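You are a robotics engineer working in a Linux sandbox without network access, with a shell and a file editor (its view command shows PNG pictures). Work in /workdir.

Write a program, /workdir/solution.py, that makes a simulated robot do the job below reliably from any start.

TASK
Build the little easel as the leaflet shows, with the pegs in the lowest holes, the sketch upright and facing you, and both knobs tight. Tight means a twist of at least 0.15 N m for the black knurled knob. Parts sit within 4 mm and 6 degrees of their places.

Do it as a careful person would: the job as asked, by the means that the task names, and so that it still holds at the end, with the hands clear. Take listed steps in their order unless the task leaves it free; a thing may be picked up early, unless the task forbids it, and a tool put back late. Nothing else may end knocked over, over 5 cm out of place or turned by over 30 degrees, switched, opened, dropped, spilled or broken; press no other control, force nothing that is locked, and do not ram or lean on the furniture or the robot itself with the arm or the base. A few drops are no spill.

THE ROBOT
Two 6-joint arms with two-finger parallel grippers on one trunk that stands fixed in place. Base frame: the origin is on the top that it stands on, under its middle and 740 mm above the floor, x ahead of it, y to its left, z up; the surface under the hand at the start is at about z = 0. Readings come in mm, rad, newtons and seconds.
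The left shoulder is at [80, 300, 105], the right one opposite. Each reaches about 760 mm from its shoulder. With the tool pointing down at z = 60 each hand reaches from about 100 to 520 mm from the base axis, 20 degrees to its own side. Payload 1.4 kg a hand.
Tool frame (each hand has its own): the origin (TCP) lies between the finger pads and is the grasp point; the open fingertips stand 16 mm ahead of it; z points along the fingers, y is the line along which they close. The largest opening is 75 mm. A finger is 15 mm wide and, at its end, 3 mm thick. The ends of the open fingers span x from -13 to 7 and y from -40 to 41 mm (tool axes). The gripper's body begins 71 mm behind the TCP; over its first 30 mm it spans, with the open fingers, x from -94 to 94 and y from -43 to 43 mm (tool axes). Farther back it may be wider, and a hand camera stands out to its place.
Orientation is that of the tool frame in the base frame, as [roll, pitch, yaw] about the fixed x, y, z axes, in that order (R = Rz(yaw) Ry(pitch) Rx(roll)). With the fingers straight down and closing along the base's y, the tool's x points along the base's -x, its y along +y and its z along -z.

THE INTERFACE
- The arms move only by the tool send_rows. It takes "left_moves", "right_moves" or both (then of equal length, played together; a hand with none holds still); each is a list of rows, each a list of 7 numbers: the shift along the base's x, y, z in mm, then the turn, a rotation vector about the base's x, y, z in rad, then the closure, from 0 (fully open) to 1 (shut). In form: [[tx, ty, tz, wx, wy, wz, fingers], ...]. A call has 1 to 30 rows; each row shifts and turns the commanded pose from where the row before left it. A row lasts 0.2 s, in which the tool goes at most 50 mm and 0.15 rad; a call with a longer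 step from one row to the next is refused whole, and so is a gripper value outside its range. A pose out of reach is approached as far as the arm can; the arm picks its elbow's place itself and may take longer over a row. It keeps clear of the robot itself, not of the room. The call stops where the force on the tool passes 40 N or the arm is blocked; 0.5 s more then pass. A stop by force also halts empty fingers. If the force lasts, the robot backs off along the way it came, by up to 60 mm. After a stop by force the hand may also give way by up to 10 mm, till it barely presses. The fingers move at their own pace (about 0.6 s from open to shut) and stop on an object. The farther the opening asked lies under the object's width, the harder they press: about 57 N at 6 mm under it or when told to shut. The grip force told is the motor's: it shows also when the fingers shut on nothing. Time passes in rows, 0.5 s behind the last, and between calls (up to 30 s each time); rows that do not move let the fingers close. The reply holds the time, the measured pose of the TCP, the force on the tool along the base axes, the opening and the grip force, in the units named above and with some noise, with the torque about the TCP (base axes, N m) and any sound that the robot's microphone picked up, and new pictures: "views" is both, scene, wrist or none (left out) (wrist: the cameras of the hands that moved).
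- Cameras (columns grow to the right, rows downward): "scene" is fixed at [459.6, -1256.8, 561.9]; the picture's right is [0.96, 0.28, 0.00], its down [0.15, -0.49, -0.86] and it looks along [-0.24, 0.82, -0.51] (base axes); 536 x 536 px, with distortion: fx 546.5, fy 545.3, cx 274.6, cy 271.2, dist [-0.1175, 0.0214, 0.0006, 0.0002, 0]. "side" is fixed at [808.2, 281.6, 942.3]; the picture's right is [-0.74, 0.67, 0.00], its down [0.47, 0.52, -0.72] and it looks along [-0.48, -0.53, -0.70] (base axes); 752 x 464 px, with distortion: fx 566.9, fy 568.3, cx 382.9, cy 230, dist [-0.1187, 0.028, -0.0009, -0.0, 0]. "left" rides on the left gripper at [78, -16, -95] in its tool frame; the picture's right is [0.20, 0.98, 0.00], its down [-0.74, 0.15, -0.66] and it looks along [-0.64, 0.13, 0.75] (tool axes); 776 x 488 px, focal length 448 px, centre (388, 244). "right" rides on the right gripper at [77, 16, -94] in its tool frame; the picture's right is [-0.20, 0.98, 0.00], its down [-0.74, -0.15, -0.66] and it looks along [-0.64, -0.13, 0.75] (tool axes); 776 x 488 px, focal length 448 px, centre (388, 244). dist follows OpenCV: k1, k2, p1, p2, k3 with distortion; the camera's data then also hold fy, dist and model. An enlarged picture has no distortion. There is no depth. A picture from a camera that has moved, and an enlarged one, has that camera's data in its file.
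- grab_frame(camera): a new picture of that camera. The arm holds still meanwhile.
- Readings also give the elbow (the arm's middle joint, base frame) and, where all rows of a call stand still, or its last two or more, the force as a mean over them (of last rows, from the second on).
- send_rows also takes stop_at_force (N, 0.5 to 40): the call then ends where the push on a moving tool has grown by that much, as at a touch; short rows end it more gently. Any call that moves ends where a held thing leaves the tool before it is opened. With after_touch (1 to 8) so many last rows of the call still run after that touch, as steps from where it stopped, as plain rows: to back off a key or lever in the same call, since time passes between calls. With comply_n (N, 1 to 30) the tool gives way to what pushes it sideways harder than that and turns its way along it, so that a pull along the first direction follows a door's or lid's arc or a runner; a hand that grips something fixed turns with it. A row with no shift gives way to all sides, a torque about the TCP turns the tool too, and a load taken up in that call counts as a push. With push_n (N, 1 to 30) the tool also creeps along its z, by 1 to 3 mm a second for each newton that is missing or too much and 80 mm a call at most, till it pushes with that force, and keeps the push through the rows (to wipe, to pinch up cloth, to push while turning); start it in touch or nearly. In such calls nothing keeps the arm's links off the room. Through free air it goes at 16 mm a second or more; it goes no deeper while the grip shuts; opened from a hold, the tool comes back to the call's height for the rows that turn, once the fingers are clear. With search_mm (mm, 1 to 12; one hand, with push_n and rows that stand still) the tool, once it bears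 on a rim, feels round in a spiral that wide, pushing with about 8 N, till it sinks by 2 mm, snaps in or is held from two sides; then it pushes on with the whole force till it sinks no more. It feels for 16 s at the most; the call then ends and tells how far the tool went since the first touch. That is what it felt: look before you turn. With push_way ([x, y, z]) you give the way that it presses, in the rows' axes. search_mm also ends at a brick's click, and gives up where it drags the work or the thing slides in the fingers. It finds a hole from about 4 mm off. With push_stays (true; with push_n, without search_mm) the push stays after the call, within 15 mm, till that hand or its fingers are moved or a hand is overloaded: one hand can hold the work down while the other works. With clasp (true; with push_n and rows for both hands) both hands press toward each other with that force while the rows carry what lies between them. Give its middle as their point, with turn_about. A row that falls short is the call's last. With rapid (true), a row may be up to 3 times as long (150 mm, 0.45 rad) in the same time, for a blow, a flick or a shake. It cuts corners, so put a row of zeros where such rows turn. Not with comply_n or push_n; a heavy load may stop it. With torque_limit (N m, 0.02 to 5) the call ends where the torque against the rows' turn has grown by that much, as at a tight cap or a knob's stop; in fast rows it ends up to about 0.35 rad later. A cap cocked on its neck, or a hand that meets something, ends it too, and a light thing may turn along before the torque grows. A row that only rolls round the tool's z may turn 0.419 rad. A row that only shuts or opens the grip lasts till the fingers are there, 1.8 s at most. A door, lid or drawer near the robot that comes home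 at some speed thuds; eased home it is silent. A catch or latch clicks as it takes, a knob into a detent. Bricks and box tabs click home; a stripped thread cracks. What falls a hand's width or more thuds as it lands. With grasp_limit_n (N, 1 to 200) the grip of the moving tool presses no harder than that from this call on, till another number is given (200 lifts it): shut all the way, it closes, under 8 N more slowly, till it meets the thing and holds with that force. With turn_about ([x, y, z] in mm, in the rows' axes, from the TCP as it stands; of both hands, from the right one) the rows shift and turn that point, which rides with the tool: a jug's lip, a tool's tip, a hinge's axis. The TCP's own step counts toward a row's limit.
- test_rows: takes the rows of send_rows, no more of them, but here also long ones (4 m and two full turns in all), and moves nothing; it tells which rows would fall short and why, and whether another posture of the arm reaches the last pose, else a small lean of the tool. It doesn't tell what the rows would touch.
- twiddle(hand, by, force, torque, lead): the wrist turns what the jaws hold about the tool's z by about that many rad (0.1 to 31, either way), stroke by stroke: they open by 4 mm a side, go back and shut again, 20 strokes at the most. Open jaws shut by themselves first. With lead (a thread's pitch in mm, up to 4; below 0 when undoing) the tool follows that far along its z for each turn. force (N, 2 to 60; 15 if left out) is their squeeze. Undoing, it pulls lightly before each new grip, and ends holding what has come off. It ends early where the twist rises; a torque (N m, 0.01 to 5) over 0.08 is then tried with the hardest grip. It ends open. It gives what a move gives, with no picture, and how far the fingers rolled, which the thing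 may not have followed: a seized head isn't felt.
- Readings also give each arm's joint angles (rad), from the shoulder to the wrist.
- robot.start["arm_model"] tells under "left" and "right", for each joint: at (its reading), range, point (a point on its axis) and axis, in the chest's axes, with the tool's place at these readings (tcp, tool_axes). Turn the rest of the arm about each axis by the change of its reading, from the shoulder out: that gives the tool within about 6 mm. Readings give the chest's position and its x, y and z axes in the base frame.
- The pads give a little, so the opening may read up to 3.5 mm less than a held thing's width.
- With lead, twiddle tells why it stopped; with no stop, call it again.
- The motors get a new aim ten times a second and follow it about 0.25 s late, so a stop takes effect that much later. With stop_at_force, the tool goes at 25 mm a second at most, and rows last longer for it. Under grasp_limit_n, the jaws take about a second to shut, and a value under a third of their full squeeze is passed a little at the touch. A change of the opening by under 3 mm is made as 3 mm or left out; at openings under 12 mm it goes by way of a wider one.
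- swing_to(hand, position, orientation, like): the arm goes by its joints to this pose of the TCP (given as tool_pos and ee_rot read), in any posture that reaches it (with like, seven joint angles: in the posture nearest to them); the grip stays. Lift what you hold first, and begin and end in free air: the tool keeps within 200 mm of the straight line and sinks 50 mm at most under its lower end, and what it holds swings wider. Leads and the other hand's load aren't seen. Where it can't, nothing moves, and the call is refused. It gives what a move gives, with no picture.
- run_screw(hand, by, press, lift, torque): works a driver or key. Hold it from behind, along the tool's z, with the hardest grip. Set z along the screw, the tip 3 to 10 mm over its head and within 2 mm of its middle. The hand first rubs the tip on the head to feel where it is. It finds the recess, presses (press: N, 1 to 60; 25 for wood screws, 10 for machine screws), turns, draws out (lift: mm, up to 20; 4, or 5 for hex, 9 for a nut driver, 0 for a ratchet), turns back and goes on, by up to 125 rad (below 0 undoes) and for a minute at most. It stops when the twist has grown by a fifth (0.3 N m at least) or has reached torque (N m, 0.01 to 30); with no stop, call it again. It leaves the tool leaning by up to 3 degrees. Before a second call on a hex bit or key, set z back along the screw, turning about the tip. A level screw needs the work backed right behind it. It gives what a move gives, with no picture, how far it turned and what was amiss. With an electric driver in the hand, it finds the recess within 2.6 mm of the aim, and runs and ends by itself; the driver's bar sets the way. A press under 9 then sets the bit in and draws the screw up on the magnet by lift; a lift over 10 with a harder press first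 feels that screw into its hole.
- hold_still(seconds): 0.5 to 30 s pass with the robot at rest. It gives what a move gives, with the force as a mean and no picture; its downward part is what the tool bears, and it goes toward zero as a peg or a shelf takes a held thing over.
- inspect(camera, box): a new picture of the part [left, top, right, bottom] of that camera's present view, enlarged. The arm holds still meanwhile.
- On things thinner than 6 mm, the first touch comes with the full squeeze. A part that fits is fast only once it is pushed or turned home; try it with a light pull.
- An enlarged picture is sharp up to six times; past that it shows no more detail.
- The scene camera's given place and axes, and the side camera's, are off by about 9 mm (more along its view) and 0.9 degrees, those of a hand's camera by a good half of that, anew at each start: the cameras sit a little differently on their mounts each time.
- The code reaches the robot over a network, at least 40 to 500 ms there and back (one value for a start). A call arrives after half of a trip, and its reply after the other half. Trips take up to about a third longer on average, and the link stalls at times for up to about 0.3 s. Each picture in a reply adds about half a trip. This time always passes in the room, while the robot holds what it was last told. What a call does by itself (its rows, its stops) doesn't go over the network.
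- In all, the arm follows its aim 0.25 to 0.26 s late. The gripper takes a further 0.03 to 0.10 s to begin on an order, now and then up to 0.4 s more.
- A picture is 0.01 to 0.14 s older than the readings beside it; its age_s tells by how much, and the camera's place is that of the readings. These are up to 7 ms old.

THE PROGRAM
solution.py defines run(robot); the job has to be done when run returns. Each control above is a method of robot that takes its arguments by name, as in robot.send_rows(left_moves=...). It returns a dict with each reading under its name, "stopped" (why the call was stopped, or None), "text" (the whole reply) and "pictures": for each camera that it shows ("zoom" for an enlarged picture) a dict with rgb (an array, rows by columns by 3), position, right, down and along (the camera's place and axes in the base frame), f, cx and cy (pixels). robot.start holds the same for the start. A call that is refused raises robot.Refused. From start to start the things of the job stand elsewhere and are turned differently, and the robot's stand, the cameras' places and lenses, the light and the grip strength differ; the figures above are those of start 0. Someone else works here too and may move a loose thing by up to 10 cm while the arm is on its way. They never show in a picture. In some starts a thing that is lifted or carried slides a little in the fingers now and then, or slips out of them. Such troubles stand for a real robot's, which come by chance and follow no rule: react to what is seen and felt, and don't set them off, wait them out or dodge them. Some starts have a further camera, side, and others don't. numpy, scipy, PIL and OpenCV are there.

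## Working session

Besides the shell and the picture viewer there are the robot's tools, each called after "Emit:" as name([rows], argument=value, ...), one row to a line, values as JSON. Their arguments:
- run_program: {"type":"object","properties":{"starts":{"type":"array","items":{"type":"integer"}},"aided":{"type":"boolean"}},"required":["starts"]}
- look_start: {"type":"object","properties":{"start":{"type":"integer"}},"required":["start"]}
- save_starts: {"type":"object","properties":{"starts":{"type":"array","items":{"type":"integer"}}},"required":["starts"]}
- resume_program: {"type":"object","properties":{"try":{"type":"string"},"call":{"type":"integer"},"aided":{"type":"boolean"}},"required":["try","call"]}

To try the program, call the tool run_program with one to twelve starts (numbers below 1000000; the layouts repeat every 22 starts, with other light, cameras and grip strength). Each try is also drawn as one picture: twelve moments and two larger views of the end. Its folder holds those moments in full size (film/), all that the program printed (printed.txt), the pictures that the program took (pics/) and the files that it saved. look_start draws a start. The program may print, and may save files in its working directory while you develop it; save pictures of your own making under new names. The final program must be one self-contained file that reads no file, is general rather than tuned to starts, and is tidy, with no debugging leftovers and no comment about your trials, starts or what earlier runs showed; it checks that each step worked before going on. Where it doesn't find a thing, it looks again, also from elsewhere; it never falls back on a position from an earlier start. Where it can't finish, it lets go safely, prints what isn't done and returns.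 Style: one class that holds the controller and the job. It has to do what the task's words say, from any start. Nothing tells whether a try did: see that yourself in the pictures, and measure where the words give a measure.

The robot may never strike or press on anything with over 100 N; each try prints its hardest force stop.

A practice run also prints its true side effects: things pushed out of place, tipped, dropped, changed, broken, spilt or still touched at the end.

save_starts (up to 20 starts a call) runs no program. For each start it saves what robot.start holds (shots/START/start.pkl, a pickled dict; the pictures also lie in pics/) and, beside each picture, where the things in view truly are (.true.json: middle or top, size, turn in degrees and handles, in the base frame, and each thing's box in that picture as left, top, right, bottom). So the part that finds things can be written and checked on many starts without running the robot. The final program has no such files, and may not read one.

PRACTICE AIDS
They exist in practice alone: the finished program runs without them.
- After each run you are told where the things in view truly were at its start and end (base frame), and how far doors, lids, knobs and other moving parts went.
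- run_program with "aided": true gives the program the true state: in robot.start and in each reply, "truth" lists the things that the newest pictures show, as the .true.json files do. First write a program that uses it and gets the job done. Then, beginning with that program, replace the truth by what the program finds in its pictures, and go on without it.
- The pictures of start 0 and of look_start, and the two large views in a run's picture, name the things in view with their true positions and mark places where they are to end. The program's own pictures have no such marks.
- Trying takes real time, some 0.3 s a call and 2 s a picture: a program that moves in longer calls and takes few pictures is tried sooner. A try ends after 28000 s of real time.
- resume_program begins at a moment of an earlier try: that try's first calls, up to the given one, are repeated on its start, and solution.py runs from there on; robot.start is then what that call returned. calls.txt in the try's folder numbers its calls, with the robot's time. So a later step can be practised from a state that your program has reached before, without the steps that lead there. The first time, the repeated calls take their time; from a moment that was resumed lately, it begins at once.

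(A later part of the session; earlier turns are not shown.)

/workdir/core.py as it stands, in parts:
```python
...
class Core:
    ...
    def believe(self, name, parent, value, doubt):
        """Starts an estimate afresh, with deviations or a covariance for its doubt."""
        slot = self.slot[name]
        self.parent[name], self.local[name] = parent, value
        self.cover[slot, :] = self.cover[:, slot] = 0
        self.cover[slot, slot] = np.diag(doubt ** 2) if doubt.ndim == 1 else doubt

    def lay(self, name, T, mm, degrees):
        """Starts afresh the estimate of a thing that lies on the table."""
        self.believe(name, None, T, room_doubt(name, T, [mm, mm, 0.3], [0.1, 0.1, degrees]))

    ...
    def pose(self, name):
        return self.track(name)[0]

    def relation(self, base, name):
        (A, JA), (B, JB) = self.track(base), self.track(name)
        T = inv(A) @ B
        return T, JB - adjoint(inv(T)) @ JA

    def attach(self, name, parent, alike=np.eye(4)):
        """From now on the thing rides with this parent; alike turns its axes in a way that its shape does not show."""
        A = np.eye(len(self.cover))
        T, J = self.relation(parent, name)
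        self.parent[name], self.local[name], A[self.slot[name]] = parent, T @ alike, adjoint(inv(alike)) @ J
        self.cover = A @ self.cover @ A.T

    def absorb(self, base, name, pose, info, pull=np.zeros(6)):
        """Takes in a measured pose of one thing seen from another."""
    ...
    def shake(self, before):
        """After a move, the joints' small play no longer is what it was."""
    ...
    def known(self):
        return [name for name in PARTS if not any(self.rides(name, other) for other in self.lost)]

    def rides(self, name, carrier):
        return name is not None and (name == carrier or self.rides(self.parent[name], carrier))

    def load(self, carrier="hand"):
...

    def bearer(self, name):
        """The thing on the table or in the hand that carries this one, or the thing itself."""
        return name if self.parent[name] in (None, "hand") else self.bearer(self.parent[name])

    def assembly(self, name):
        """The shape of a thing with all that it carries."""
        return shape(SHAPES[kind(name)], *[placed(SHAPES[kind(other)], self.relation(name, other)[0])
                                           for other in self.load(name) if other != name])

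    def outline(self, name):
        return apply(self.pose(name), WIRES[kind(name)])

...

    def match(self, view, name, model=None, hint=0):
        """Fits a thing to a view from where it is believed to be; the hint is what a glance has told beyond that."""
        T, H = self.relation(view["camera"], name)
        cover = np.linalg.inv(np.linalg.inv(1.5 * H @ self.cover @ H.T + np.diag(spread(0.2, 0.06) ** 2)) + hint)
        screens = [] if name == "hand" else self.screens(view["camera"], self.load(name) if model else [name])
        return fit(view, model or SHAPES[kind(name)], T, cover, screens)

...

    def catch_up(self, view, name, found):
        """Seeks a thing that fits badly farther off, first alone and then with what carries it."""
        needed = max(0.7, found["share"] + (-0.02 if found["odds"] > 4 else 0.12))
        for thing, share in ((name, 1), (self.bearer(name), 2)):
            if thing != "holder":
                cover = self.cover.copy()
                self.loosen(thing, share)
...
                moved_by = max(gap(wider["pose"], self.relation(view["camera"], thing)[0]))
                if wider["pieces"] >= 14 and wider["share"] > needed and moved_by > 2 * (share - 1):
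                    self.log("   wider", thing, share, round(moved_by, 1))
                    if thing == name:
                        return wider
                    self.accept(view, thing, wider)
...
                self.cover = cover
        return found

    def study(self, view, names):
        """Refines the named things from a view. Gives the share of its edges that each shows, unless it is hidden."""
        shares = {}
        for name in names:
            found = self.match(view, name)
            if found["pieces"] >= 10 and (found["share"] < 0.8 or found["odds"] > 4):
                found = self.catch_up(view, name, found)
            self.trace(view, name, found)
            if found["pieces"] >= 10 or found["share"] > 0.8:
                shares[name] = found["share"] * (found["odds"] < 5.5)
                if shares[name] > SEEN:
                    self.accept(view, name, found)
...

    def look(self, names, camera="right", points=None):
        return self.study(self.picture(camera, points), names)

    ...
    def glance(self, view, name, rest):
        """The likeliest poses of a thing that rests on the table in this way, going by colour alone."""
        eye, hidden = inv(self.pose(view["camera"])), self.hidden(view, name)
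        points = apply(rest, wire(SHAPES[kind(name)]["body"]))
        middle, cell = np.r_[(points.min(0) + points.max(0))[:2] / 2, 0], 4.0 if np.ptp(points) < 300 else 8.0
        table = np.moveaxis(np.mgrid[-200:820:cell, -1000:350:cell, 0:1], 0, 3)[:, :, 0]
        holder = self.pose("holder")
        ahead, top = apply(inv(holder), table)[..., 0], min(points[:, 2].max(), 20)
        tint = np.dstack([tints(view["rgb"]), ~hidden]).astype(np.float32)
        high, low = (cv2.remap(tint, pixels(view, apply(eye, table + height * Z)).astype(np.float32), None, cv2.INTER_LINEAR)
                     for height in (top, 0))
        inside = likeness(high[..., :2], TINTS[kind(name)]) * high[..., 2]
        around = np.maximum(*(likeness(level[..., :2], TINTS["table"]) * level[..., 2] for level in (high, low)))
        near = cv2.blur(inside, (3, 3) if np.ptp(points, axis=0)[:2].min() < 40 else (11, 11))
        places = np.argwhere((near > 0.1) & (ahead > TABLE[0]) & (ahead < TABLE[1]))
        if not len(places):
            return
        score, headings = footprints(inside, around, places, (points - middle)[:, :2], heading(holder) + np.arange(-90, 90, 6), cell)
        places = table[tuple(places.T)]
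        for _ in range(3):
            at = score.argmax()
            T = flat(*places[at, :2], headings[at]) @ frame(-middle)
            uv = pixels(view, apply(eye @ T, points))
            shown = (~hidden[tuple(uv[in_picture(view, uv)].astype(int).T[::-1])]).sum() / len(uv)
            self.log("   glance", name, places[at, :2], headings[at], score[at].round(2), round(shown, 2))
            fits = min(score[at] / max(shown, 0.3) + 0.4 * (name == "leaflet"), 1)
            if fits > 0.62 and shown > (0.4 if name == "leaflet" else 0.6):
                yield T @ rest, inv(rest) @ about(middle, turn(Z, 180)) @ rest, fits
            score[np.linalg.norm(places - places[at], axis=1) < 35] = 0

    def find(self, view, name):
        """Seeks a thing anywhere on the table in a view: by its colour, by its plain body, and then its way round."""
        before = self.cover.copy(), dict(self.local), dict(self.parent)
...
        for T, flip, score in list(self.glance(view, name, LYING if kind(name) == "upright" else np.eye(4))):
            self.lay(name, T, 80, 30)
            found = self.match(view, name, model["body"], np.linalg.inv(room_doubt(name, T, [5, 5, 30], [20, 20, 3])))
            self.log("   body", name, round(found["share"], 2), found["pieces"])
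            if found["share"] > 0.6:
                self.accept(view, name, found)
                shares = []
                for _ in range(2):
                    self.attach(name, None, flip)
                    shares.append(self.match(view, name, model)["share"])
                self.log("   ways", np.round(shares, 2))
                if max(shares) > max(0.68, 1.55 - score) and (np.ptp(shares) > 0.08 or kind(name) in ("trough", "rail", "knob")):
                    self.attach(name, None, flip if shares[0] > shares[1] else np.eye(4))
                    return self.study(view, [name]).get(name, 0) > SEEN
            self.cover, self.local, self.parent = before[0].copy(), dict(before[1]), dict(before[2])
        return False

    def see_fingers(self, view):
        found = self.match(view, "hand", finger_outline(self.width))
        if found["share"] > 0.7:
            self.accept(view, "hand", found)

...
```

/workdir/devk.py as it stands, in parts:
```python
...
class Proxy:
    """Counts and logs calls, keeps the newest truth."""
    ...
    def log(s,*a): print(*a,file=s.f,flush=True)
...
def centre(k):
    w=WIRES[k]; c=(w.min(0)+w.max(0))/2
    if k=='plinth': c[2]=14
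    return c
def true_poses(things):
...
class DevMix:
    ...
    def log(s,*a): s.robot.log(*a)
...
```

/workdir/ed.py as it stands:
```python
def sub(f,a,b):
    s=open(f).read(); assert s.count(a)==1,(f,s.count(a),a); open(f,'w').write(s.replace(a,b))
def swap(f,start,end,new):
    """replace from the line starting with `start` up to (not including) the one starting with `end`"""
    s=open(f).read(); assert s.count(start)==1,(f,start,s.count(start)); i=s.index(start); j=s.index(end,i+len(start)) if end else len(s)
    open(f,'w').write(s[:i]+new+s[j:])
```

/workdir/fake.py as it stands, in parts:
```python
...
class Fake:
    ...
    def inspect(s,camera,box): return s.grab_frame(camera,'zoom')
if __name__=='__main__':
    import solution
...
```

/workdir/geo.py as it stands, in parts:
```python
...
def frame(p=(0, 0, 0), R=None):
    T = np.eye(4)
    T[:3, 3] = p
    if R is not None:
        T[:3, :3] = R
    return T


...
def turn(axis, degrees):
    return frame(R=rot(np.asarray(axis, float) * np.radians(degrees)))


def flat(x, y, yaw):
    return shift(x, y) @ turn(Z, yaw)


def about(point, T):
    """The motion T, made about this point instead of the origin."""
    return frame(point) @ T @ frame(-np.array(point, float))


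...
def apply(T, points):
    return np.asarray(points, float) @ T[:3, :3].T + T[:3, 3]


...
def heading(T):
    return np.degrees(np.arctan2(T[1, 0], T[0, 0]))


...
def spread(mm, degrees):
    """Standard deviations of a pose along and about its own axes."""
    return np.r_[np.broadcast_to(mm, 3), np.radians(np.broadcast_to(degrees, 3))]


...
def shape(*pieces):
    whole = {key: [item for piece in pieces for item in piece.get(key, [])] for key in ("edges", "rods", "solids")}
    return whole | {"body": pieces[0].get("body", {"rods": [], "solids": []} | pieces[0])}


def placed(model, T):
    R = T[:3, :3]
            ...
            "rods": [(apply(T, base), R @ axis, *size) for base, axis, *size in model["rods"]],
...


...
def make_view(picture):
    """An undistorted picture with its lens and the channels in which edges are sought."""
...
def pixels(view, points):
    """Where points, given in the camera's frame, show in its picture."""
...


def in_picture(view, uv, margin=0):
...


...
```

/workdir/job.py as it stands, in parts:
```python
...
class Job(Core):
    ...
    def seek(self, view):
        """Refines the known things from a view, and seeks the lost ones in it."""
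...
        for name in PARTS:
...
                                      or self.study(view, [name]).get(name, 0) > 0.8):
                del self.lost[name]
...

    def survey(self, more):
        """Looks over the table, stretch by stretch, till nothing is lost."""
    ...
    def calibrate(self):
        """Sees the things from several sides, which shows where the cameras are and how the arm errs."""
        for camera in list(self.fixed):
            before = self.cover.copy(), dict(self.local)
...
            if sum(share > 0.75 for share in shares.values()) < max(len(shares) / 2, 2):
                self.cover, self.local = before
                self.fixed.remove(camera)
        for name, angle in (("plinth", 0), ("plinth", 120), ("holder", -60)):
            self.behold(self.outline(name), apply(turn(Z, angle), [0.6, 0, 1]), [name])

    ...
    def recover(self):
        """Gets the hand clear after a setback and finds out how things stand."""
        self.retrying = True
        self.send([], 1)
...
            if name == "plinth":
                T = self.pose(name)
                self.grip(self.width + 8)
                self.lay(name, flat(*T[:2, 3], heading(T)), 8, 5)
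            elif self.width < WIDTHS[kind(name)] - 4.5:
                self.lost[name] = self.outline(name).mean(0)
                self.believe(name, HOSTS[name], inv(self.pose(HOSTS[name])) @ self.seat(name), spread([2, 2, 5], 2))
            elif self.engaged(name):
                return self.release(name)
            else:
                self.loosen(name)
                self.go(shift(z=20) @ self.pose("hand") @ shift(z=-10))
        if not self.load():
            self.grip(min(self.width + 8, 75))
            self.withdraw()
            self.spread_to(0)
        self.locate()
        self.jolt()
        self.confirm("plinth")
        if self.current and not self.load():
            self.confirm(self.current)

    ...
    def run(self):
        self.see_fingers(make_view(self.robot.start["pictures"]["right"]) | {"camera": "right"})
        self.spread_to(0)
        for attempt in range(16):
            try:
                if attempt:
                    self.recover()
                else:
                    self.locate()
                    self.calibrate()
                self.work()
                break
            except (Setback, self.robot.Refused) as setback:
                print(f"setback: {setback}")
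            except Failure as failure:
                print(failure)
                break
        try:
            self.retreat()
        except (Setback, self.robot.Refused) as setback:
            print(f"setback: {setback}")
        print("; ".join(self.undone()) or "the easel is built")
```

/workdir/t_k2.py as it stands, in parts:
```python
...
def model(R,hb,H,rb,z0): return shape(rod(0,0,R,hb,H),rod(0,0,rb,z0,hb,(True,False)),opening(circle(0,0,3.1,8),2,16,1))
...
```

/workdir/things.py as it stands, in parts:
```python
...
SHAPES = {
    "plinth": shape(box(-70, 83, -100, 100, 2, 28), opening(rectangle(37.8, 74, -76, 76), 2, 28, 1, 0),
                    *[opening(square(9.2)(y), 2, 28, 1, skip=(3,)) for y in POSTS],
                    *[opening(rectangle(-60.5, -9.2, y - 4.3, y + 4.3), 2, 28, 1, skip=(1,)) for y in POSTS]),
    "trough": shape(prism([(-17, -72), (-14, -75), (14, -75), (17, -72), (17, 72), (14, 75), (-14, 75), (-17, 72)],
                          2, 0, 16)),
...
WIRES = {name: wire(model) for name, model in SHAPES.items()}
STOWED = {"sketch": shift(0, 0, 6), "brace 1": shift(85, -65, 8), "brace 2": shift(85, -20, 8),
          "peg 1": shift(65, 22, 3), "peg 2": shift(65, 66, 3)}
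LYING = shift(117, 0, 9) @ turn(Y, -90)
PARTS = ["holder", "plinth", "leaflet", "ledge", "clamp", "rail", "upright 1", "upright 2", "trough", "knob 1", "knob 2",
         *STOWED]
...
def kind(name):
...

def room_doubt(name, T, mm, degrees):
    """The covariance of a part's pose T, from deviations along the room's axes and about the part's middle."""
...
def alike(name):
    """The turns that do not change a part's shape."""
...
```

```bash
cd /workdir; python3 - <<'E'
from ed import sub,swap
swap('core.py','    def assembly','    def outline','''    def assembly(self, names):
        """The shape of several things together, in the first one's frame."""
        return shape(SHAPES[kind(names[0])], *[placed(SHAPES[kind(name)], self.relation(names[0], name)[0]) for name in names[1:]])

''')
sub('core.py','''        return [name for name in PARTS if self.rides(name, carrier)]
''','''        """All that rides on a carrier, each thing after those that carry it."""
        riders = [name for name in PARTS if self.parent[name] == carrier]
        return [carrier] * (carrier != "hand") + [name for rider in riders for name in self.load(rider)]
''')
swap('core.py','    def match(self','    def catch_up','''    def match(self, view, names, model=None, hint=0):
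        """Fits things, as one, to a view from where they are believed to be; the hint is what a glance has told."""
        T, H = self.relation(view["camera"], names[0])
        cover = np.linalg.inv(np.linalg.inv(1.5 * H @ self.cover @ H.T + np.diag(spread(0.2, 0.06) ** 2)) + hint)
        screens = [] if names == ["hand"] else self.screens(view["camera"], names)
        return fit(view, model or self.assembly(names), T, cover, screens)

    def accept(self, view, name, found, mm=0.15, degrees=0.1):
        """Takes in a fit, allowing for flaws of the model and the lens."""
        flaws, ray = np.diag(spread(mm, degrees) ** 2), inv(found["pose"])[:3, 3]
        flaws[:3, :3] += np.outer(ray, ray) * (0.2 / np.ptp(WIRES.get(kind(name), 100 * np.eye(3)), axis=0).max()) ** 2
        soften = np.linalg.inv(np.eye(6) + found["info"] @ flaws)
        self.absorb(view["camera"], name, found["pose"], soften @ found["info"], soften @ found["pull"])

    def orient(self, view):
        """Finds roughly how a view lies from all that it shows together, so that no thing is taken for its neighbour."""
        eye = inv(self.pose(view["camera"]))
        names = [name for name in self.known() if not self.rides(name, "hand") and name != "leaflet"
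                 and in_picture(view, pixels(view, apply(eye, self.outline(name)))).mean() > 0.25]
        if len(names) > 1:
            found = self.match(view, names)
            self.log("   orient", names, round(found["share"], 2), found["pieces"], round(found["odds"], 1))
            if found["share"] > 0.5 and found["pieces"] > 30:
                self.accept(view, names[0], found, 2.5, 0.6)

''')
sub('core.py','wider = self.match(view, thing, self.assembly(thing))','wider = self.match(view, self.load(thing))')
sub('core.py','                    return self.match(view, name)\n','                    return self.match(view, [name])\n')
sub('core.py','            found = self.match(view, name)\n','            found = self.match(view, [name])\n')
sub('core.py','''        model = self.assembly(name)
''','''        names = self.load(name)
''')
sub('core.py','found = self.match(view, name, model["body"], np','found = self.match(view, names, SHAPES[kind(name)]["body"], np')
sub('core.py','self.match(view, name, model)["share"]','self.match(view, names)["share"]')
sub('core.py','self.match(view, "hand", finger','self.match(view, ["hand"], finger')
sub('job.py','''        shares = self.study(view, self.known())
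''','''        self.orient(view)
        shares = self.study(view, self.known())
''')
sub('job.py','''            shares = self.look(self.known(), camera, np.r_[self.outline("plinth"), self.outline("holder")])
''','''            view = self.picture(camera, np.r_[self.outline("plinth"), self.outline("holder")])
            self.orient(view)
            shares = self.study(view, self.known())
''')
sub('job.py','''        for name in self.load()[:1]:
            name = self.bearer(name)
''','''        for name in self.load()[:1]:
''')
E
cat > t_rep.py <<'E'
from fake import *
from job import *
import glob,json
class B(DevMix,Job):
    def trace(s,view,name,found):
        if V and found['pieces']: print('   see',name,round(found['share'],2),found['pieces'],round(found['odds'],1))
def picture(f):
    p=json.load(open(f[:-3]+'json')); p['rgb']=cv2.imread(f)[:,:,::-1]; return p
def report(b,f,when):
    TP=true_poses(f.start['truth']); out=[]; H=TP['holder']@inv(b.pose('holder')) if 'holder' not in b.lost else np.eye(4)
    for n in PARTS:
        if n in STOWED: continue
        if n in b.lost: out.append(n+' MISSING'); continue
        if n=='leaflet': out.append(f'leaf@{when[n]} {b.pose(n)[:2,3].round()} {heading(b.pose(n)):.0f}'); continue
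        T=b.pose(n); c=[P for m,P in TP.items() if kind(m)==kind(n)]; P=min(c,key=lambda P:gap(P,T)[0])
        a=min(gap(P@A,T)[1] for A in alike(n)); out.append(f'{n[:2]}@{when[n]} {gap(P,T)[0]:.0f}/{a:.0f}')
    return out
os.makedirs('/tmp/fk',exist_ok=True); os.chdir('/tmp/fk')
V=len(sys.argv)==3
if __name__=='__main__':
  for k in sys.argv[2:]:
    f=Fake(int(k)); b=B(Proxy(f)); t0=time.time(); when={}
    if V: b.log=lambda *a: None if a[0].strip()=='glance' and a[4]<.45 else print(*a)
    b.see_fingers(make_view(f.start['pictures']['right'])|{'camera':'right'}); b.width=0
    for i,fn in enumerate(sorted(glob.glob(f'/workdir/runs/{sys.argv[1]}_start{k}/pics/*_right.png'))):
        if '/000_' in fn: continue
        if V: print('VIEW',i,fn[-13:])
        v=make_view(picture(fn))|{'camera':'right'}; before=b.reading; b.reading=v['pose']@inv(b.mount); b.shake(before)
        b.seek(v)
        for n in b.known(): when.setdefault(n,i)
        if not b.lost or i>=int(os.environ.get('N',9)): break
    print(k,'%.0fs'%(time.time()-t0),*report(b,f,when),flush=True)
E
ls runs/024_start8/pics | head -3; (python3 t_rep.py 024 4 3 5 8 > /tmp/a.txt &  python3 t_rep.py 024 9 11 14 15 > /tmp/b.txt; wait; cat /tmp/a.txt /tmp/b.txt)
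```

```text
000_left.json
000_left.png
000_right.json
4 26s ho@1 8/0 pl@3 7/1 leaf@5 [ 260. -555.] 45 le@4 8/0 clamp MISSING ra@8 8/0 up@3 8/0 up@3 10/0 tr@1 7/1 kn@1 8/4 kn@1 8/5
3 28s holder MISSING plinth MISSING leaf@2 [568.  30.] 4 le@5 54/5 clamp MISSING rail MISSING up@4 76/7 upright 2 MISSING tr@3 57/7 kn@2 38/4 kn@2 62/1
5 25s ho@2 7/1 plinth MISSING leaflet MISSING le@4 12/0 cl@4 13/1 rail MISSING up@3 12/0 up@3 12/1 tr@2 10/0 kn@1 8/5 kn@2 9/6
8 21s ho@2 2/3 plinth MISSING leaf@5 [ -91. -740.] -5 le@4 24/4 clamp MISSING ra@4 9/2 up@3 19/4 up@3 37/3 tr@8 31/4 kn@2 12/7 kn@2 11/0
9 28s ho@2 8/2 plinth MISSING leaf@5 [ -45. -668.] -19 le@4 8/1 cl@4 10/1 rail MISSING up@3 9/1 up@3 10/2 tr@8 10/2 kn@2 14/3 kn@2 13/2
11 22s holder MISSING plinth MISSING leaf@2 [554. -53.] 3 le@4 32/6 clamp MISSING ra@3 282/81 up@4 10/16 upright 2 MISSING tr@3 42/4 kn@2 10/3 kn@2 46/6
14 23s ho@2 7/0 pl@2 9/1 leaf@5 [ -26. -584.] 11 le@9 14/0 cl@4 14/0 ra@3 16/1 up@3 13/1 up@3 14/1 trough MISSING kn@2 9/3 kn@2 9/7
15 22s ho@6 18/3 pl@2 10/3 leaf@2 [ 556. -105.] 3 le@4 18/3 cl@8 20/3 ra@3 24/3 up@3 20/3 up@3 21/3 tr@9 879/1 kn@1 26/3 kn@2 19/4
```

```bash
cd /workdir; N=4 python3 t_rep.py 024 8 | cut -c1-120 | sed -n '/VIEW 2/,$p'; N=4 python3 t_rep.py 024 5 | cut -c1-120 | sed -n '/VIEW 2/,$p'
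```

```text
VIEW 2 005_right.png
   glance holder [200. -32.] 0.0 0.72 0.81
   glance holder [232. -60.] -90.0 0.45 0.95
   body holder 0.96 54
   ways [0.45 0.95]
   see holder 0.96 54 0.3
   glance plinth [ 236. -248.] 13.256410640783441 0.56 0.57
   see plinth 0.21 19 0.5
   see leaflet 0.62 8 0.5
   glance ledge [ 280. -220.] 13.256410640783441 0.47 0.88
   see ledge 0.57 14 0.3
   see clamp 0.58 12 0.2
   glance rail [ 208. -164.] -77.10063971291163 0.53 0.9
   glance rail [ 288. -208.] 12.89936028708837 0.46 0.97
   glance rail [496. -44.] 0.8993602870883705 0.46 0.82
   glance knob 1 [424. -40.] -89.10063971291163 1.0 1.0
   glance knob 1 [ 400. -120.] -29.10063971291163 1.0 1.0
   body knob 1 0.92 25
   ways [0.94 0.94]
   see knob 1 0.94 33 0.2
   glance knob 2 [ 396. -120.] 25.098828228833106 0.99 1.0
   body knob 2 1.0 24
   ways [1. 1.]
   see knob 2 1.0 32 0.2
VIEW 3 009_right.png
   see plinth 0.18 22 0.1
   body leaflet 0.13 68
   see leaflet 0.22 9 1.0
   see ledge 0.56 16 1.4
   see clamp 0.5 12 0.2
   glance rail [ 308. -432.] -86.9885862650133 0.73 1.0
   glance rail [ 260. -480.] -86.9885862650133 0.62 0.68
   glance rail [ 272. -432.] -86.9885862650133 0.6 0.77
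   body rail 0.65 63
   ways [0.54 0.54]
   body rail 0.67 49
   ways [0.6 0.6]
   body rail 0.65 54
   ways [0.59 0.59]
   glance upright 1 [ 284. -432.] 3.0114137349867094 0.72 0.77
   glance upright 1 [ 320. -428.] 3.0114137349867094 0.7 0.94
   glance upright 1 [ 244. -480.] 3.0114137349867094 0.58 0.59
   body upright 1 0.95 64
   ways [0.71 0.97]
   see upright 1 0.97 90 1.8
   glance upright 2 [ 244. -480.] 3.2555782710391554 0.58 0.59
   glance upright 2 [ 456. -396.] -86.74442172896084 0.53 0.91
   glance upright 2 [ 280. -476.] 3.2555782710391554 0.48 0.74
   body upright 2 0.74 62
   ways [0.66 0.97]
   see upright 2 0.97 69 0.6
   glance trough [ 360. -284.] 21.03750728626155 0.76 1.0
   glance trough [ 344. -252.] 27.03750728626155 0.54 0.94
   glance trough [ 368. -320.] 15.03750728626155 0.5 1.0
   body trough 0.69 52
   ways [0.69 0.69]
VIEW 4 012_right.png
   orient ['upright 1', 'upright 2'] 0.25 171 2.8
   see upright 1 0.45 93 2.9
   wider upright 2 1 36.3
   see upright 2 0.94 63 3.3
   body leaflet 0.88 33
   ways [0.35 0.81]
   body leaflet 0.17 29
   body leaflet 0.33 27
   glance ledge [ 152. -624.] 3.053029452016415 0.67 1.0
   glance ledge [ 272. -652.] -2.946970547983585 0.66 1.0
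   glance ledge [ 272. -612.] -2.946970547983585 0.52 1.0
   body ledge 1.0 46
   ways [0.59 0.92]
   see ledge 0.92 88 0.6
   glance clamp [ 272. -644.] -3.03648668396253 0.94 1.0
   glance clamp [ 268. -684.] -3.03648668396253 0.71 1.0
   glance clamp [ 272. -608.] -3.03648668396253 0.6 1.0
   body clamp 0.85 55
   ways [0.72 0.72]
   body clamp 0.6 52
   see clamp 0.0 7 0.1
   glance rail [ 364. -640.] -21.03648668396253 0.53 0.79
   glance rail [ 284. -644.] -3.03648668396253 0.49 1.0
   glance rail [ 240. -396.] -87.03648668396254 0.47 0.67
   body rail 1.0 36
   ways [0.98 0.98]
   see rail 0.98 43 0.4
   glance trough [  68. -652.] -3.0314425141966215 0.5 0.68
   body trough 0.61 38
   ways [0.66 0.66]
8 8s ho@2 8/3 plinth MISSING leaflet MISSING le@4 26/3 clamp MISSING ra@4 50/2 up@3 25/4 up@3 39/3 trough MISSING kn@2 1
VIEW 2 005_right.png
   see knob 1 1.0 33 1.1
   glance holder [264.  28.] 0.0 0.71 1.0
   glance holder [268. -12.] 0.0 0.52 1.0
   body holder 0.9 63
   ways [0.43 0.92]
   see holder 0.9 63 0.4
   glance plinth [ 228. -244.] -19.638159472080375 0.49 0.53
   see plinth 0.28 18 1.3
   see leaflet 0.12 8 0.2
   glance ledge [ 184. -216.] -19.638159472080375 0.51 0.81
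   glance ledge [ 256. -176.] 70.36184052791963 0.49 0.89
   body ledge 0.31 59
   see ledge 0.14 14 0.1
   see clamp 0.17 12 0.1
   glance rail [ 256. -164.] 70.36184052791963 0.58 1.0
   glance rail [ 172. -208.] -19.638159472080375 0.52 0.94
   glance rail [ 540. -104.] -1.6381594720803752 0.46 1.0
   glance upright 1 [ 240. -152.] -19.638159472080375 0.49 1.0
   glance upright 1 [ 532. -304.] -91.63815947208037 0.47 1.0
   glance upright 1 [ 532. -268.] -91.63815947208037 0.47 1.0
   glance upright 2 [ 240. -152.] -19.638159472080375 0.49 1.0
   glance upright 2 [ 532. -304.] -91.63815947208037 0.47 1.0
   glance upright 2 [ 532. -268.] -91.63815947208037 0.47 1.0
   glance trough [ 460. -172.] 34.361840527919625 0.52 0.69
   body trough 0.65 20
   ways [0.86 0.86]
   see trough 0.86 22 1.4
   glance knob 2 [408. -52.] -85.37348551687039 1.0 1.0
   glance knob 2 [ 496. -448.] -55.37348551687039 0.61 0.66
   glance knob 2 [ 496. -412.] -31.37348551687039 0.53 0.51
   body knob 2 0.96 25
   ways [0.97 0.97]
   see knob 2 0.97 33 0.3
VIEW 3 009_right.png
   see plinth 0.27 22 1.0
   see leaflet 0.18 11 0.5
   glance ledge [ 288. -276.] -19.371593782123313 0.57 0.84
   glance ledge [ 412. -540.] 4.628406217876687 0.5 0.93
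   body ledge 0.62 40
   ways [0.33 0.35]
   body ledge 0.21 47
   see ledge 0.44 16 0.3
   see clamp 0.42 12 0.9
   glance rail [ 348. -468.] -91.37159378212331 0.79 1.0
   glance rail [ 340. -412.] 82.62840621787669 0.77 1.0
   glance rail [ 312. -464.] -91.37159378212331 0.68 0.89
   body rail 0.7 60
   ways [0.57 0.57]
   body rail 0.63 41
   ways [0.58 0.58]
   body rail 0.8 59
   ways [0.64 0.64]
   glance upright 1 [ 332. -464.] -1.3715937821233122 0.88 0.91
   glance upright 1 [ 324. -408.] -7.371593782123313 0.76 0.88
   glance upright 1 [ 292. -464.] -1.3715937821233122 0.72 0.74
   body upright 1 0.83 71
   ways [0.57 0.85]
   see upright 1 0.85 93 1.1
   glance upright 2 [ 312. -396.] -7.453641893543517 0.75 0.8
   glance upright 2 [ 348. -400.] -7.453641893543517 0.67 1.0
   glance upright 2 [ 276. -392.] -7.453641893543517 0.6 0.66
   body upright 2 0.96 46
   ways [0.86 0.96]
   see upright 2 0.96 72 0.9
VIEW 4 012_right.png
   orient ['upright 1', 'upright 2'] 0.85 162 2.3
   see upright 1 0.8 79 1.0
   see upright 2 0.96 83 0.6
   see plinth 0.0 20 0.1
   see leaflet 0.0 10 0.0
   glance ledge [ 216. -584.] 5.0376256123685605 0.8 1.0
   glance ledge [ 308. -616.] -0.9623743876314391 0.68 1.0
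   glance ledge [ 212. -540.] 5.0376256123685605 0.56 0.96
   body ledge 1.0 48
   ways [0.55 0.99]
   see ledge 0.99 90 0.2
   glance clamp [ 304. -620.] -0.9162285371693166 0.89 1.0
   glance clamp [ 304. -656.] -0.9162285371693166 0.64 1.0
   glance clamp [ 308. -584.] -0.9162285371693166 0.6 1.0
   body clamp 0.96 52
   ways [0.82 0.97]
   see clamp 0.97 67 0.4
   see rail 0.0 6 0.0
5 8s ho@2 6/1 plinth MISSING leaflet MISSING le@4 13/0 cl@4 13/1 rail MISSING up@3 12/0 up@3 12/1 tr@2 9/0 kn@1 7/5 kn@2
```

```bash
cd /workdir; python3 - <<'E'
from ed import sub,swap
swap('job.py','''        for name in PARTS:
            if name in self.lost and (name not in STOWED''','        return shares','''        for name in PARTS[:1] if "holder" in self.lost else PARTS:
            if name in self.lost and (name not in STOWED and self.find(view, name)
                                      or self.lost[name] is not None and self.study(view, [name]).get(name, 0) > 0.8):
                del self.lost[name]
''')
sub('job.py','''        for name in PARTS[:1] if "holder" in self.lost else PARTS:
''','''        for name in PARTS:
''')
sub('job.py','''                del self.lost[name]
''','''                del self.lost[name]
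            if "holder" in self.lost:
                break
''')
E
(python3 t_rep.py 024 4 3 5 8 > /tmp/a.txt &  python3 t_rep.py 024 9 11 14 15 > /tmp/b.txt; wait; cat /tmp/a.txt /tmp/b.txt);  N=2 python3 t_rep.py 024 3 | cut -c1-120 | sed -n '/VIEW 2/,$p';  N=2 python3 t_rep.py 024 11 | cut -c1-120 | sed -n '/VIEW 2/,$p'
```

```text
4 18s ho@1 8/0 pl@3 7/1 leaf@5 [ 260. -555.] 45 le@4 8/0 clamp MISSING ra@8 8/0 up@3 8/0 up@3 10/0 tr@1 7/1 kn@1 8/4 kn@1 8/5
3 20s ho@2 4/1 plinth MISSING leaflet MISSING le@5 8/0 cl@4 9/1 ra@4 10/1 up@3 9/0 upright 2 MISSING tr@3 6/1 kn@2 8/3 kn@2 8/7
5 24s ho@2 13/1 plinth MISSING leaflet MISSING le@4 8/1 cl@4 8/1 ra@3 10/0 up@3 11/1 up@3 11/1 trough MISSING kn@2 14/6 kn@2 13/3
8 20s ho@2 11/1 plinth MISSING leaf@5 [  15. -729.] -6 le@9 20/1 cl@4 21/1 ra@3 277/73 up@3 19/1 up@9 281/110 tr@8 23/1 kn@2 13/6 kn@2 12/2
9 19s ho@2 7/1 plinth MISSING leaflet MISSING ledge MISSING cl@9 12/1 ra@3 182/68 up@3 8/1 upright 2 MISSING tr@8 8/1 kn@2 8/1 kn@2 12/3
11 18s ho@2 4/1 plinth MISSING leaflet MISSING le@4 13/0 cl@4 14/0 ra@3 257/88 up@4 12/0 up@4 11/0 tr@3 12/1 kn@2 7/7 kn@2 7/3
14 23s ho@2 7/0 pl@2 9/1 leaf@5 [ -26. -584.] 11 le@9 14/0 cl@4 14/0 ra@3 16/1 up@3 13/1 up@3 14/1 trough MISSING kn@2 9/3 kn@2 9/7
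15 21s ho@2 4/0 pl@2 4/0 leaflet MISSING le@4 4/0 cl@3 3/0 ra@3 3/0 up@3 4/0 up@3 3/1 tr@9 866/3 kn@2 5/7 kn@2 4/7
VIEW 2 005_right.png
   glance holder [216. -40.] 0.0 0.81 0.99
   glance holder [220. -76.] 6.0 0.51 1.0
   body holder 0.9 63
   ways [0.41 0.91]
   see holder 0.9 63 0.1
   glance plinth [ 296. -236.] -88.60669897358679 0.46 0.59
   glance plinth [ 272. -264.] -4.6066989735867905 0.45 0.5
   body leaflet 0.12 73
   glance ledge [ 276. -188.] 85.39330102641321 0.48 0.96
   glance ledge [ 296. -248.] -34.60669897358679 0.45 0.76
   body ledge 0.4 47
   glance rail [ 284. -180.] 85.39330102641321 0.59 1.0
   glance rail [ 208. -244.] -4.6066989735867905 0.45 0.77
   glance upright 1 [ 260. -172.] -4.6066989735867905 0.49 1.0
   glance upright 2 [ 260. -172.] -4.6066989735867905 0.49 1.0
   glance knob 1 [ 400. -112.] -34.60669897358679 1.0 1.0
   glance knob 1 [440. -36.] -70.60669897358679 1.0 1.0
   glance knob 1 [  96. -228.] -16.60669897358679 0.55 0.57
   body knob 1 1.0 24
   ways [0.97 0.97]
   see knob 1 0.97 32 0.5
   glance knob 2 [444. -36.] -70.62597649758116 1.0 1.0
   glance knob 2 [ 100. -232.] -4.625976497581158 0.47 0.57
   body knob 2 0.96 25
   ways [0.97 0.97]
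   see knob 2 0.97 33 0.5
3 2s ho@2 3/1 plinth MISSING leaflet MISSING ledge MISSING clamp MISSING rail MISSING upright 1 MISSING upright 2 MISSIN
VIEW 2 005_right.png
   glance holder [220. -20.] 6.0 0.78 1.0
   glance holder [224. -64.] 6.0 0.54 1.0
   glance holder [192.  32.] 84.0 0.46 0.69
   body holder 0.91 66
   ways [0.43 0.92]
   see holder 0.91 65 0.2
   glance plinth [ 252. -288.] -16.73928648854803 0.46 0.48
   body plinth 0.07 40
   body leaflet 0.13 75
   glance ledge [ 204. -264.] -22.73928648854803 0.48 0.74
   glance ledge [ 268. -220.] 73.26071351145197 0.48 0.82
   body ledge 0.43 51
   glance rail [ 288. -208.] 67.26071351145197 0.55 0.85
   glance rail [ 200. -248.] -22.73928648854803 0.5 0.88
   glance rail [ 500. -144.] 1.2607135114519707 0.45 1.0
   body rail 0.67 30
   ways [0.43 0.43]
   glance upright 1 [ 496. -136.] -88.73928648854803 0.47 1.0
   glance upright 1 [ 496. -100.] -88.73928648854803 0.47 1.0
   glance upright 1 [496. -64.] -88.73928648854803 0.46 1.0
   glance upright 2 [ 496. -136.] -88.73928648854803 0.47 1.0
   glance upright 2 [ 496. -100.] -88.73928648854803 0.47 1.0
   glance upright 2 [496. -64.] -88.73928648854803 0.46 1.0
   glance knob 1 [388. -24.] -88.73928648854803 1.0 1.0
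   glance knob 1 [384. -76.] -46.73928648854803 0.98 1.0
   glance knob 1 [  88. -220.] 37.26071351145197 0.68 0.97
   body knob 1 1.0 24
   ways [1. 1.]
   see knob 1 1.0 32 0.4
   glance knob 2 [388. -76.] -82.6972359431316 1.0 1.0
   glance knob 2 [ 104. -272.] -22.697235943131606 0.68 0.86
   glance knob 2 [ 100. -216.] -16.697235943131606 0.68 1.0
   body knob 2 0.92 24
   ways [0.91 0.91]
   see knob 2 0.91 32 0.3
11 2s ho@2 6/1 plinth MISSING leaflet MISSING ledge MISSING clamp MISSING rail MISSING upright 1 MISSING upright 2 MISSI
```

```bash
cd /workdir; cat > t_stat.py <<'E'
import sys; args=sys.argv[1:]; sys.argv=sys.argv[:1]
from t_rep import *
LEAF={4:(295,-582,45),3:(-91,-600,-3),8:(4,-654,-7),9:(-35,-664,-18),11:(-66,-631,4)}
rows=[]
for k in args:
    f=Fake(int(k)); TP=true_poses(f.start['truth'])
    for i,fn in enumerate([x for x in sorted(glob.glob(f'/workdir/runs/024_start{k}/pics/*_right.png')) if '/000_' not in x][:14]):
        v=make_view(picture(fn))|{'camera':'right'}
        for n in ['plinth','ledge','clamp','rail','upright 1','trough','knob 1','holder','leaflet']:
            b=B(Proxy(f)); b.log=lambda *a:None; b.width=0; b.reading=v['pose']@inv(b.mount); b.believe('holder',None,TP['holder'],spread(30,3))
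            if n!='holder': del b.lost['holder']
            names=b.load(n)
            for T,flip,score,shown in list(b.glance(v,n,LYING if kind(n)=='upright' else np.eye(4))):
                c=b.cover.copy(),dict(b.local)
                b.lay(n,T,80,30); fo=b.match(v,names,SHAPES[kind(n)]['body'],np.linalg.inv(room_doubt(n,T,[5,5,30],[20,20,3]))); sh=[0,0]; pc=0
                if fo['share']>.6:
                    b.accept(v,n,fo)
                    for j in (0,1):
                        b.attach(n,None,flip); m=b.match(v,names); sh[j]=m['share']; pc=max(pc,m['pieces'])
                    if sh[0]>sh[1]: b.attach(n,None,flip)
                T=b.pose(n); P=[P for m,P in TP.items() if kind(m)==kind(n)] or [flat(*LEAF.get(int(k),(9999,0,0)))]
                mid=lambda T:apply(T,centre(kind(n)))
                ok=any(np.linalg.norm(mid(p)-mid(T))<60 and min(gap(p@A,T)[1] for A in alike(n))<12 for p in P)
                rows.append((kind(n),ok,k,i,round(score,2),round(shown,2),round(fo['share'],2),round(max(sh),2),round(min(sh),2),pc,mid(T)[:2].round().tolist())); b.cover,b.local=c
pickle.dump(rows,open(f'/tmp/stat{args[0]}.pkl','wb'))
E
python3 - <<'E'
from ed import sub
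sub('core.py','''            if fits > 0.62 and shown > (0.4 if name == "leaflet" else 0.6):
                yield T @ rest, inv(rest) @ about(middle, turn(Z, 180)) @ rest, fits
''','''            if fits > 0.62 and shown > 0.35:
                yield T @ rest, inv(rest) @ about(middle, turn(Z, 180)) @ rest, fits, shown
''')
E
(python3 t_stat.py 4 3 5 8 &  python3 t_stat.py 9 11 14 15; wait); python3 - <<'E'
import pickle,numpy as np
R=pickle.load(open('/tmp/stat4.pkl','rb'))+pickle.load(open('/tmp/stat9.pkl','rb'))
for k in ['plinth','ledge','clamp','rail','upright','trough','knob','holder','leaflet']:
    T=[r for r in R if r[0]==k and r[1]]; F=sorted([r for r in R if r[0]==k and not r[1]],key=lambda r:-r[7])
    print(k,'true',len(T),'share pct',np.percentile([r[7] for r in T] or [0],[5,15,30,50]).round(2),'shown>.85:',np.percentile([r[7] for r in T if r[5]>.85] or [0],[0,15,50]).round(2),'fits',np.percentile([r[4] for r in T]or[0],[5,50]).round(2))
    for r in F[:5]:
        if r[7]>.7: print('    F',*r[2:])
E
```

```text
plinth true 46 share pct [0.   0.   0.76 1.  ] shown>.85: [0. 0. 0.] fits [0.64 0.92]
ledge true 29 share pct [0.81 0.96 0.99 1.  ] shown>.85: [0.99 0.99 1.  ] fits [0.63 0.76]
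clamp true 42 share pct [0.   0.53 0.59 0.88] shown>.85: [0.   0.55 0.88] fits [0.63 0.86]
rail true 16 share pct [0.43 0.65 0.82 0.92] shown>.85: [0.   0.59 0.83] fits [0.65 0.86]
    F 9 12 0.77 0.8 0.96 0.88 0.88 59 [349.0, -498.0]
    F 11 2 0.81 0.77 0.86 0.85 0.85 41 [276.0, -433.0]
    F 4 10 0.76 0.82 0.96 0.81 0.81 70 [435.0, -199.0]
    F 4 10 0.77 1.0 0.9 0.78 0.78 76 [468.0, -161.0]
    F 15 2 0.79 0.89 0.97 0.76 0.76 54 [333.0, -435.0]
upright true 79 share pct [0.53 0.69 0.81 0.94] shown>.85: [0.   0.64 0.92] fits [0.73 0.91]
    F 9 13 0.93 0.95 1.0 0.94 0.66 73 [321.0, -456.0]
    F 4 11 0.85 0.75 0.84 0.92 0.72 64 [439.0, -197.0]
    F 9 8 0.84 0.81 0.94 0.91 0.79 53 [304.0, -497.0]
    F 15 2 0.91 0.75 0.95 0.9 0.72 73 [324.0, -366.0]
    F 4 11 0.81 0.89 0.77 0.89 0.68 66 [420.0, -220.0]
trough true 51 share pct [0.   0.   0.63 0.69] shown>.85: [0.   0.   0.64] fits [0.64 0.78]
    F 3 2 0.86 1.0 1.0 1.0 1.0 35 [337.0, -324.0]
    F 5 13 1 0.47 0.93 1.0 1.0 15 [138.0, -614.0]
    F 14 1 0.77 0.58 0.86 0.86 0.86 21 [324.0, 38.0]
    F 5 13 0.71 0.46 0.81 0.81 0.81 16 [143.0, -579.0]
    F 14 6 0.83 0.57 0.86 0.81 0.81 21 [323.0, 42.0]
knob true 65 share pct [0.   0.88 0.97 0.97] shown>.85: [0.   0.94 0.97] fits [0.79 1.  ]
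    F 4 6 0.79 0.43 0.8 0.8 0.8 5 [564.0, 32.0]
    F 11 6 0.67 0.83 0.83 0.77 0.77 13 [423.0, -221.0]
    F 11 12 1 0.71 0.73 0.73 0.73 11 [72.0, 229.0]
    F 11 2 0.69 0.8 0.75 0.71 0.71 14 [414.0, -224.0]
holder true 32 share pct [0.88 0.9  0.93 0.95] shown>.85: [0.9  0.9  0.94] fits [0.64 0.74]
    F 11 3 0.83 0.37 0.94 0.74 0.62 64 [-3.0, -638.0]
leaflet true 9 share pct [0.78 0.92 0.92 0.94] shown>.85: [0. 0. 0.] fits [0.84 1.  ]
    F 15 3 1 0.35 1.0 1.0 0.87 53 [97.0, -613.0]
    F 4 8 1 0.5 0.92 0.99 0.14 77 [240.0, -513.0]
    F 14 9 0.91 0.55 0.99 0.99 0.17 86 [21.0, -652.0]
    F 14 4 0.85 0.55 0.95 0.96 0.17 87 [11.0, -652.0]
    F 4 4 1 0.49 0.92 0.92 0.15 76 [242.0, -513.0]
```

```bash
cd /workdir && ls -la && wc -l geo.py arm.py things.py core.py job.py devk.py fake.py fk2.py drv_*.py
```

```text
total 6104
drwxr-xr-x  8 agent agent    4096 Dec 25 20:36 .
drwxr-xr-x 22 root  root     4096 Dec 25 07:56 ..
drwxr-xr-x  2 agent agent    4096 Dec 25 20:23 __pycache__
-rw-r--r--  1 agent agent    5129 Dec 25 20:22 arm.py
-rw-r--r--  1 agent agent    1914 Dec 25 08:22 ba.py
-rw-r--r--  1 agent agent   28090 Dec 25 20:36 core.py
-rw-r--r--  1 agent agent     694 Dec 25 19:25 dbg.py
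-rw-r--r--  1 agent agent    5753 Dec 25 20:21 devk.py
-rw-r--r--  1 agent agent     891 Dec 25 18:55 drv_chain.py
-rw-r--r--  1 agent agent     413 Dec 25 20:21 drv_survey.py
-rw-r--r--  1 agent agent     243 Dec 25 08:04 dump.py
-rw-r--r--  1 agent agent   27496 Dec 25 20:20 e1.py
-rw-r--r--  1 agent agent    7872 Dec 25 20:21 e2.py
-rw-r--r--  1 agent agent     419 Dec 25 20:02 ed.py
-rw-r--r--  1 agent agent    1933 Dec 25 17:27 fake.py
-rw-r--r--  1 agent agent     609 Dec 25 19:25 fk2.py
-rw-r--r--  1 agent agent     696 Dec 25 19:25 fk3.py
-rw-r--r--  1 agent agent   17914 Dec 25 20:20 geo.py
-rw-r--r--  1 agent agent   39517 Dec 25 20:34 job.py
-rw-r--r--  1 agent agent     779 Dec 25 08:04 lay.py
-rw-r--r--  1 agent agent 3837625 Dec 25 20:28 m.png
-rw-r--r--  1 agent agent 2091640 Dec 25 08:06 m2.png
-rw-r--r--  1 agent agent     636 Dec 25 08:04 mont.py
drwxr-xr-x  4 agent agent    4096 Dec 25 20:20 old
-rw-r--r--  1 agent agent     484 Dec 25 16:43 ov.py
drwxr-xr-x  2 agent agent    4096 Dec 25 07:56 pics
-rw-r--r--  1 agent agent    1185 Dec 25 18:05 replay.py
drwxr-xr-x 45 agent agent    4096 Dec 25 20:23 runs
drwxr-xr-x 42 agent agent    4096 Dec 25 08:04 shots
-rw-r--r--  1 agent agent    1437 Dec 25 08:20 show.py
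-rw-r--r--  1 agent agent     413 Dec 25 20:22 solution.py
drwxr-xr-x  3 agent agent    4096 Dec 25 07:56 start0
-rw-r--r--  1 agent agent    1218 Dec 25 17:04 stiff.py
-rw-r--r--  1 agent agent    1741 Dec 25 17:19 t14.py
-rw-r--r--  1 agent agent     803 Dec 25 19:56 t_c.py
-rw-r--r--  1 agent agent    1226 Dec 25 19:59 t_det.py
-rw-r--r--  1 agent agent     836 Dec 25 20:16 t_k.py
-rw-r--r--  1 agent agent     841 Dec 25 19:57 t_k2.py
-rw-r--r--  1 agent agent     816 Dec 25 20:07 t_leaf.py
-rw-r--r--  1 agent agent     330 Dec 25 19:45 t_m.py
-rw-r--r--  1 agent agent    2002 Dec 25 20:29 t_opt.py
-rw-r--r--  1 agent agent    1746 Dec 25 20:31 t_opt2.py
-rw-r--r--  1 agent agent    1036 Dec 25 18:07 t_peg.py
-rw-r--r--  1 agent agent    1779 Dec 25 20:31 t_rep.py
-rw-r--r--  1 agent agent    1827 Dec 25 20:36 t_stat.py
-rw-r--r--  1 agent agent     623 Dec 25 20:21 t_sv.py
-rw-r--r--  1 agent agent     634 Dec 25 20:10 t_sw.py
-rw-r--r--  1 agent agent     952 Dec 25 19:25 t_turn.py
-rw-r--r--  1 agent agent   10466 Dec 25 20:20 things.py
   391 geo.py
   101 arm.py
   171 things.py
   507 core.py
   761 job.py
    86 devk.py
    32 fake.py
    14 fk2.py
    19 drv_chain.py
    11 drv_survey.py
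  2093 total
```

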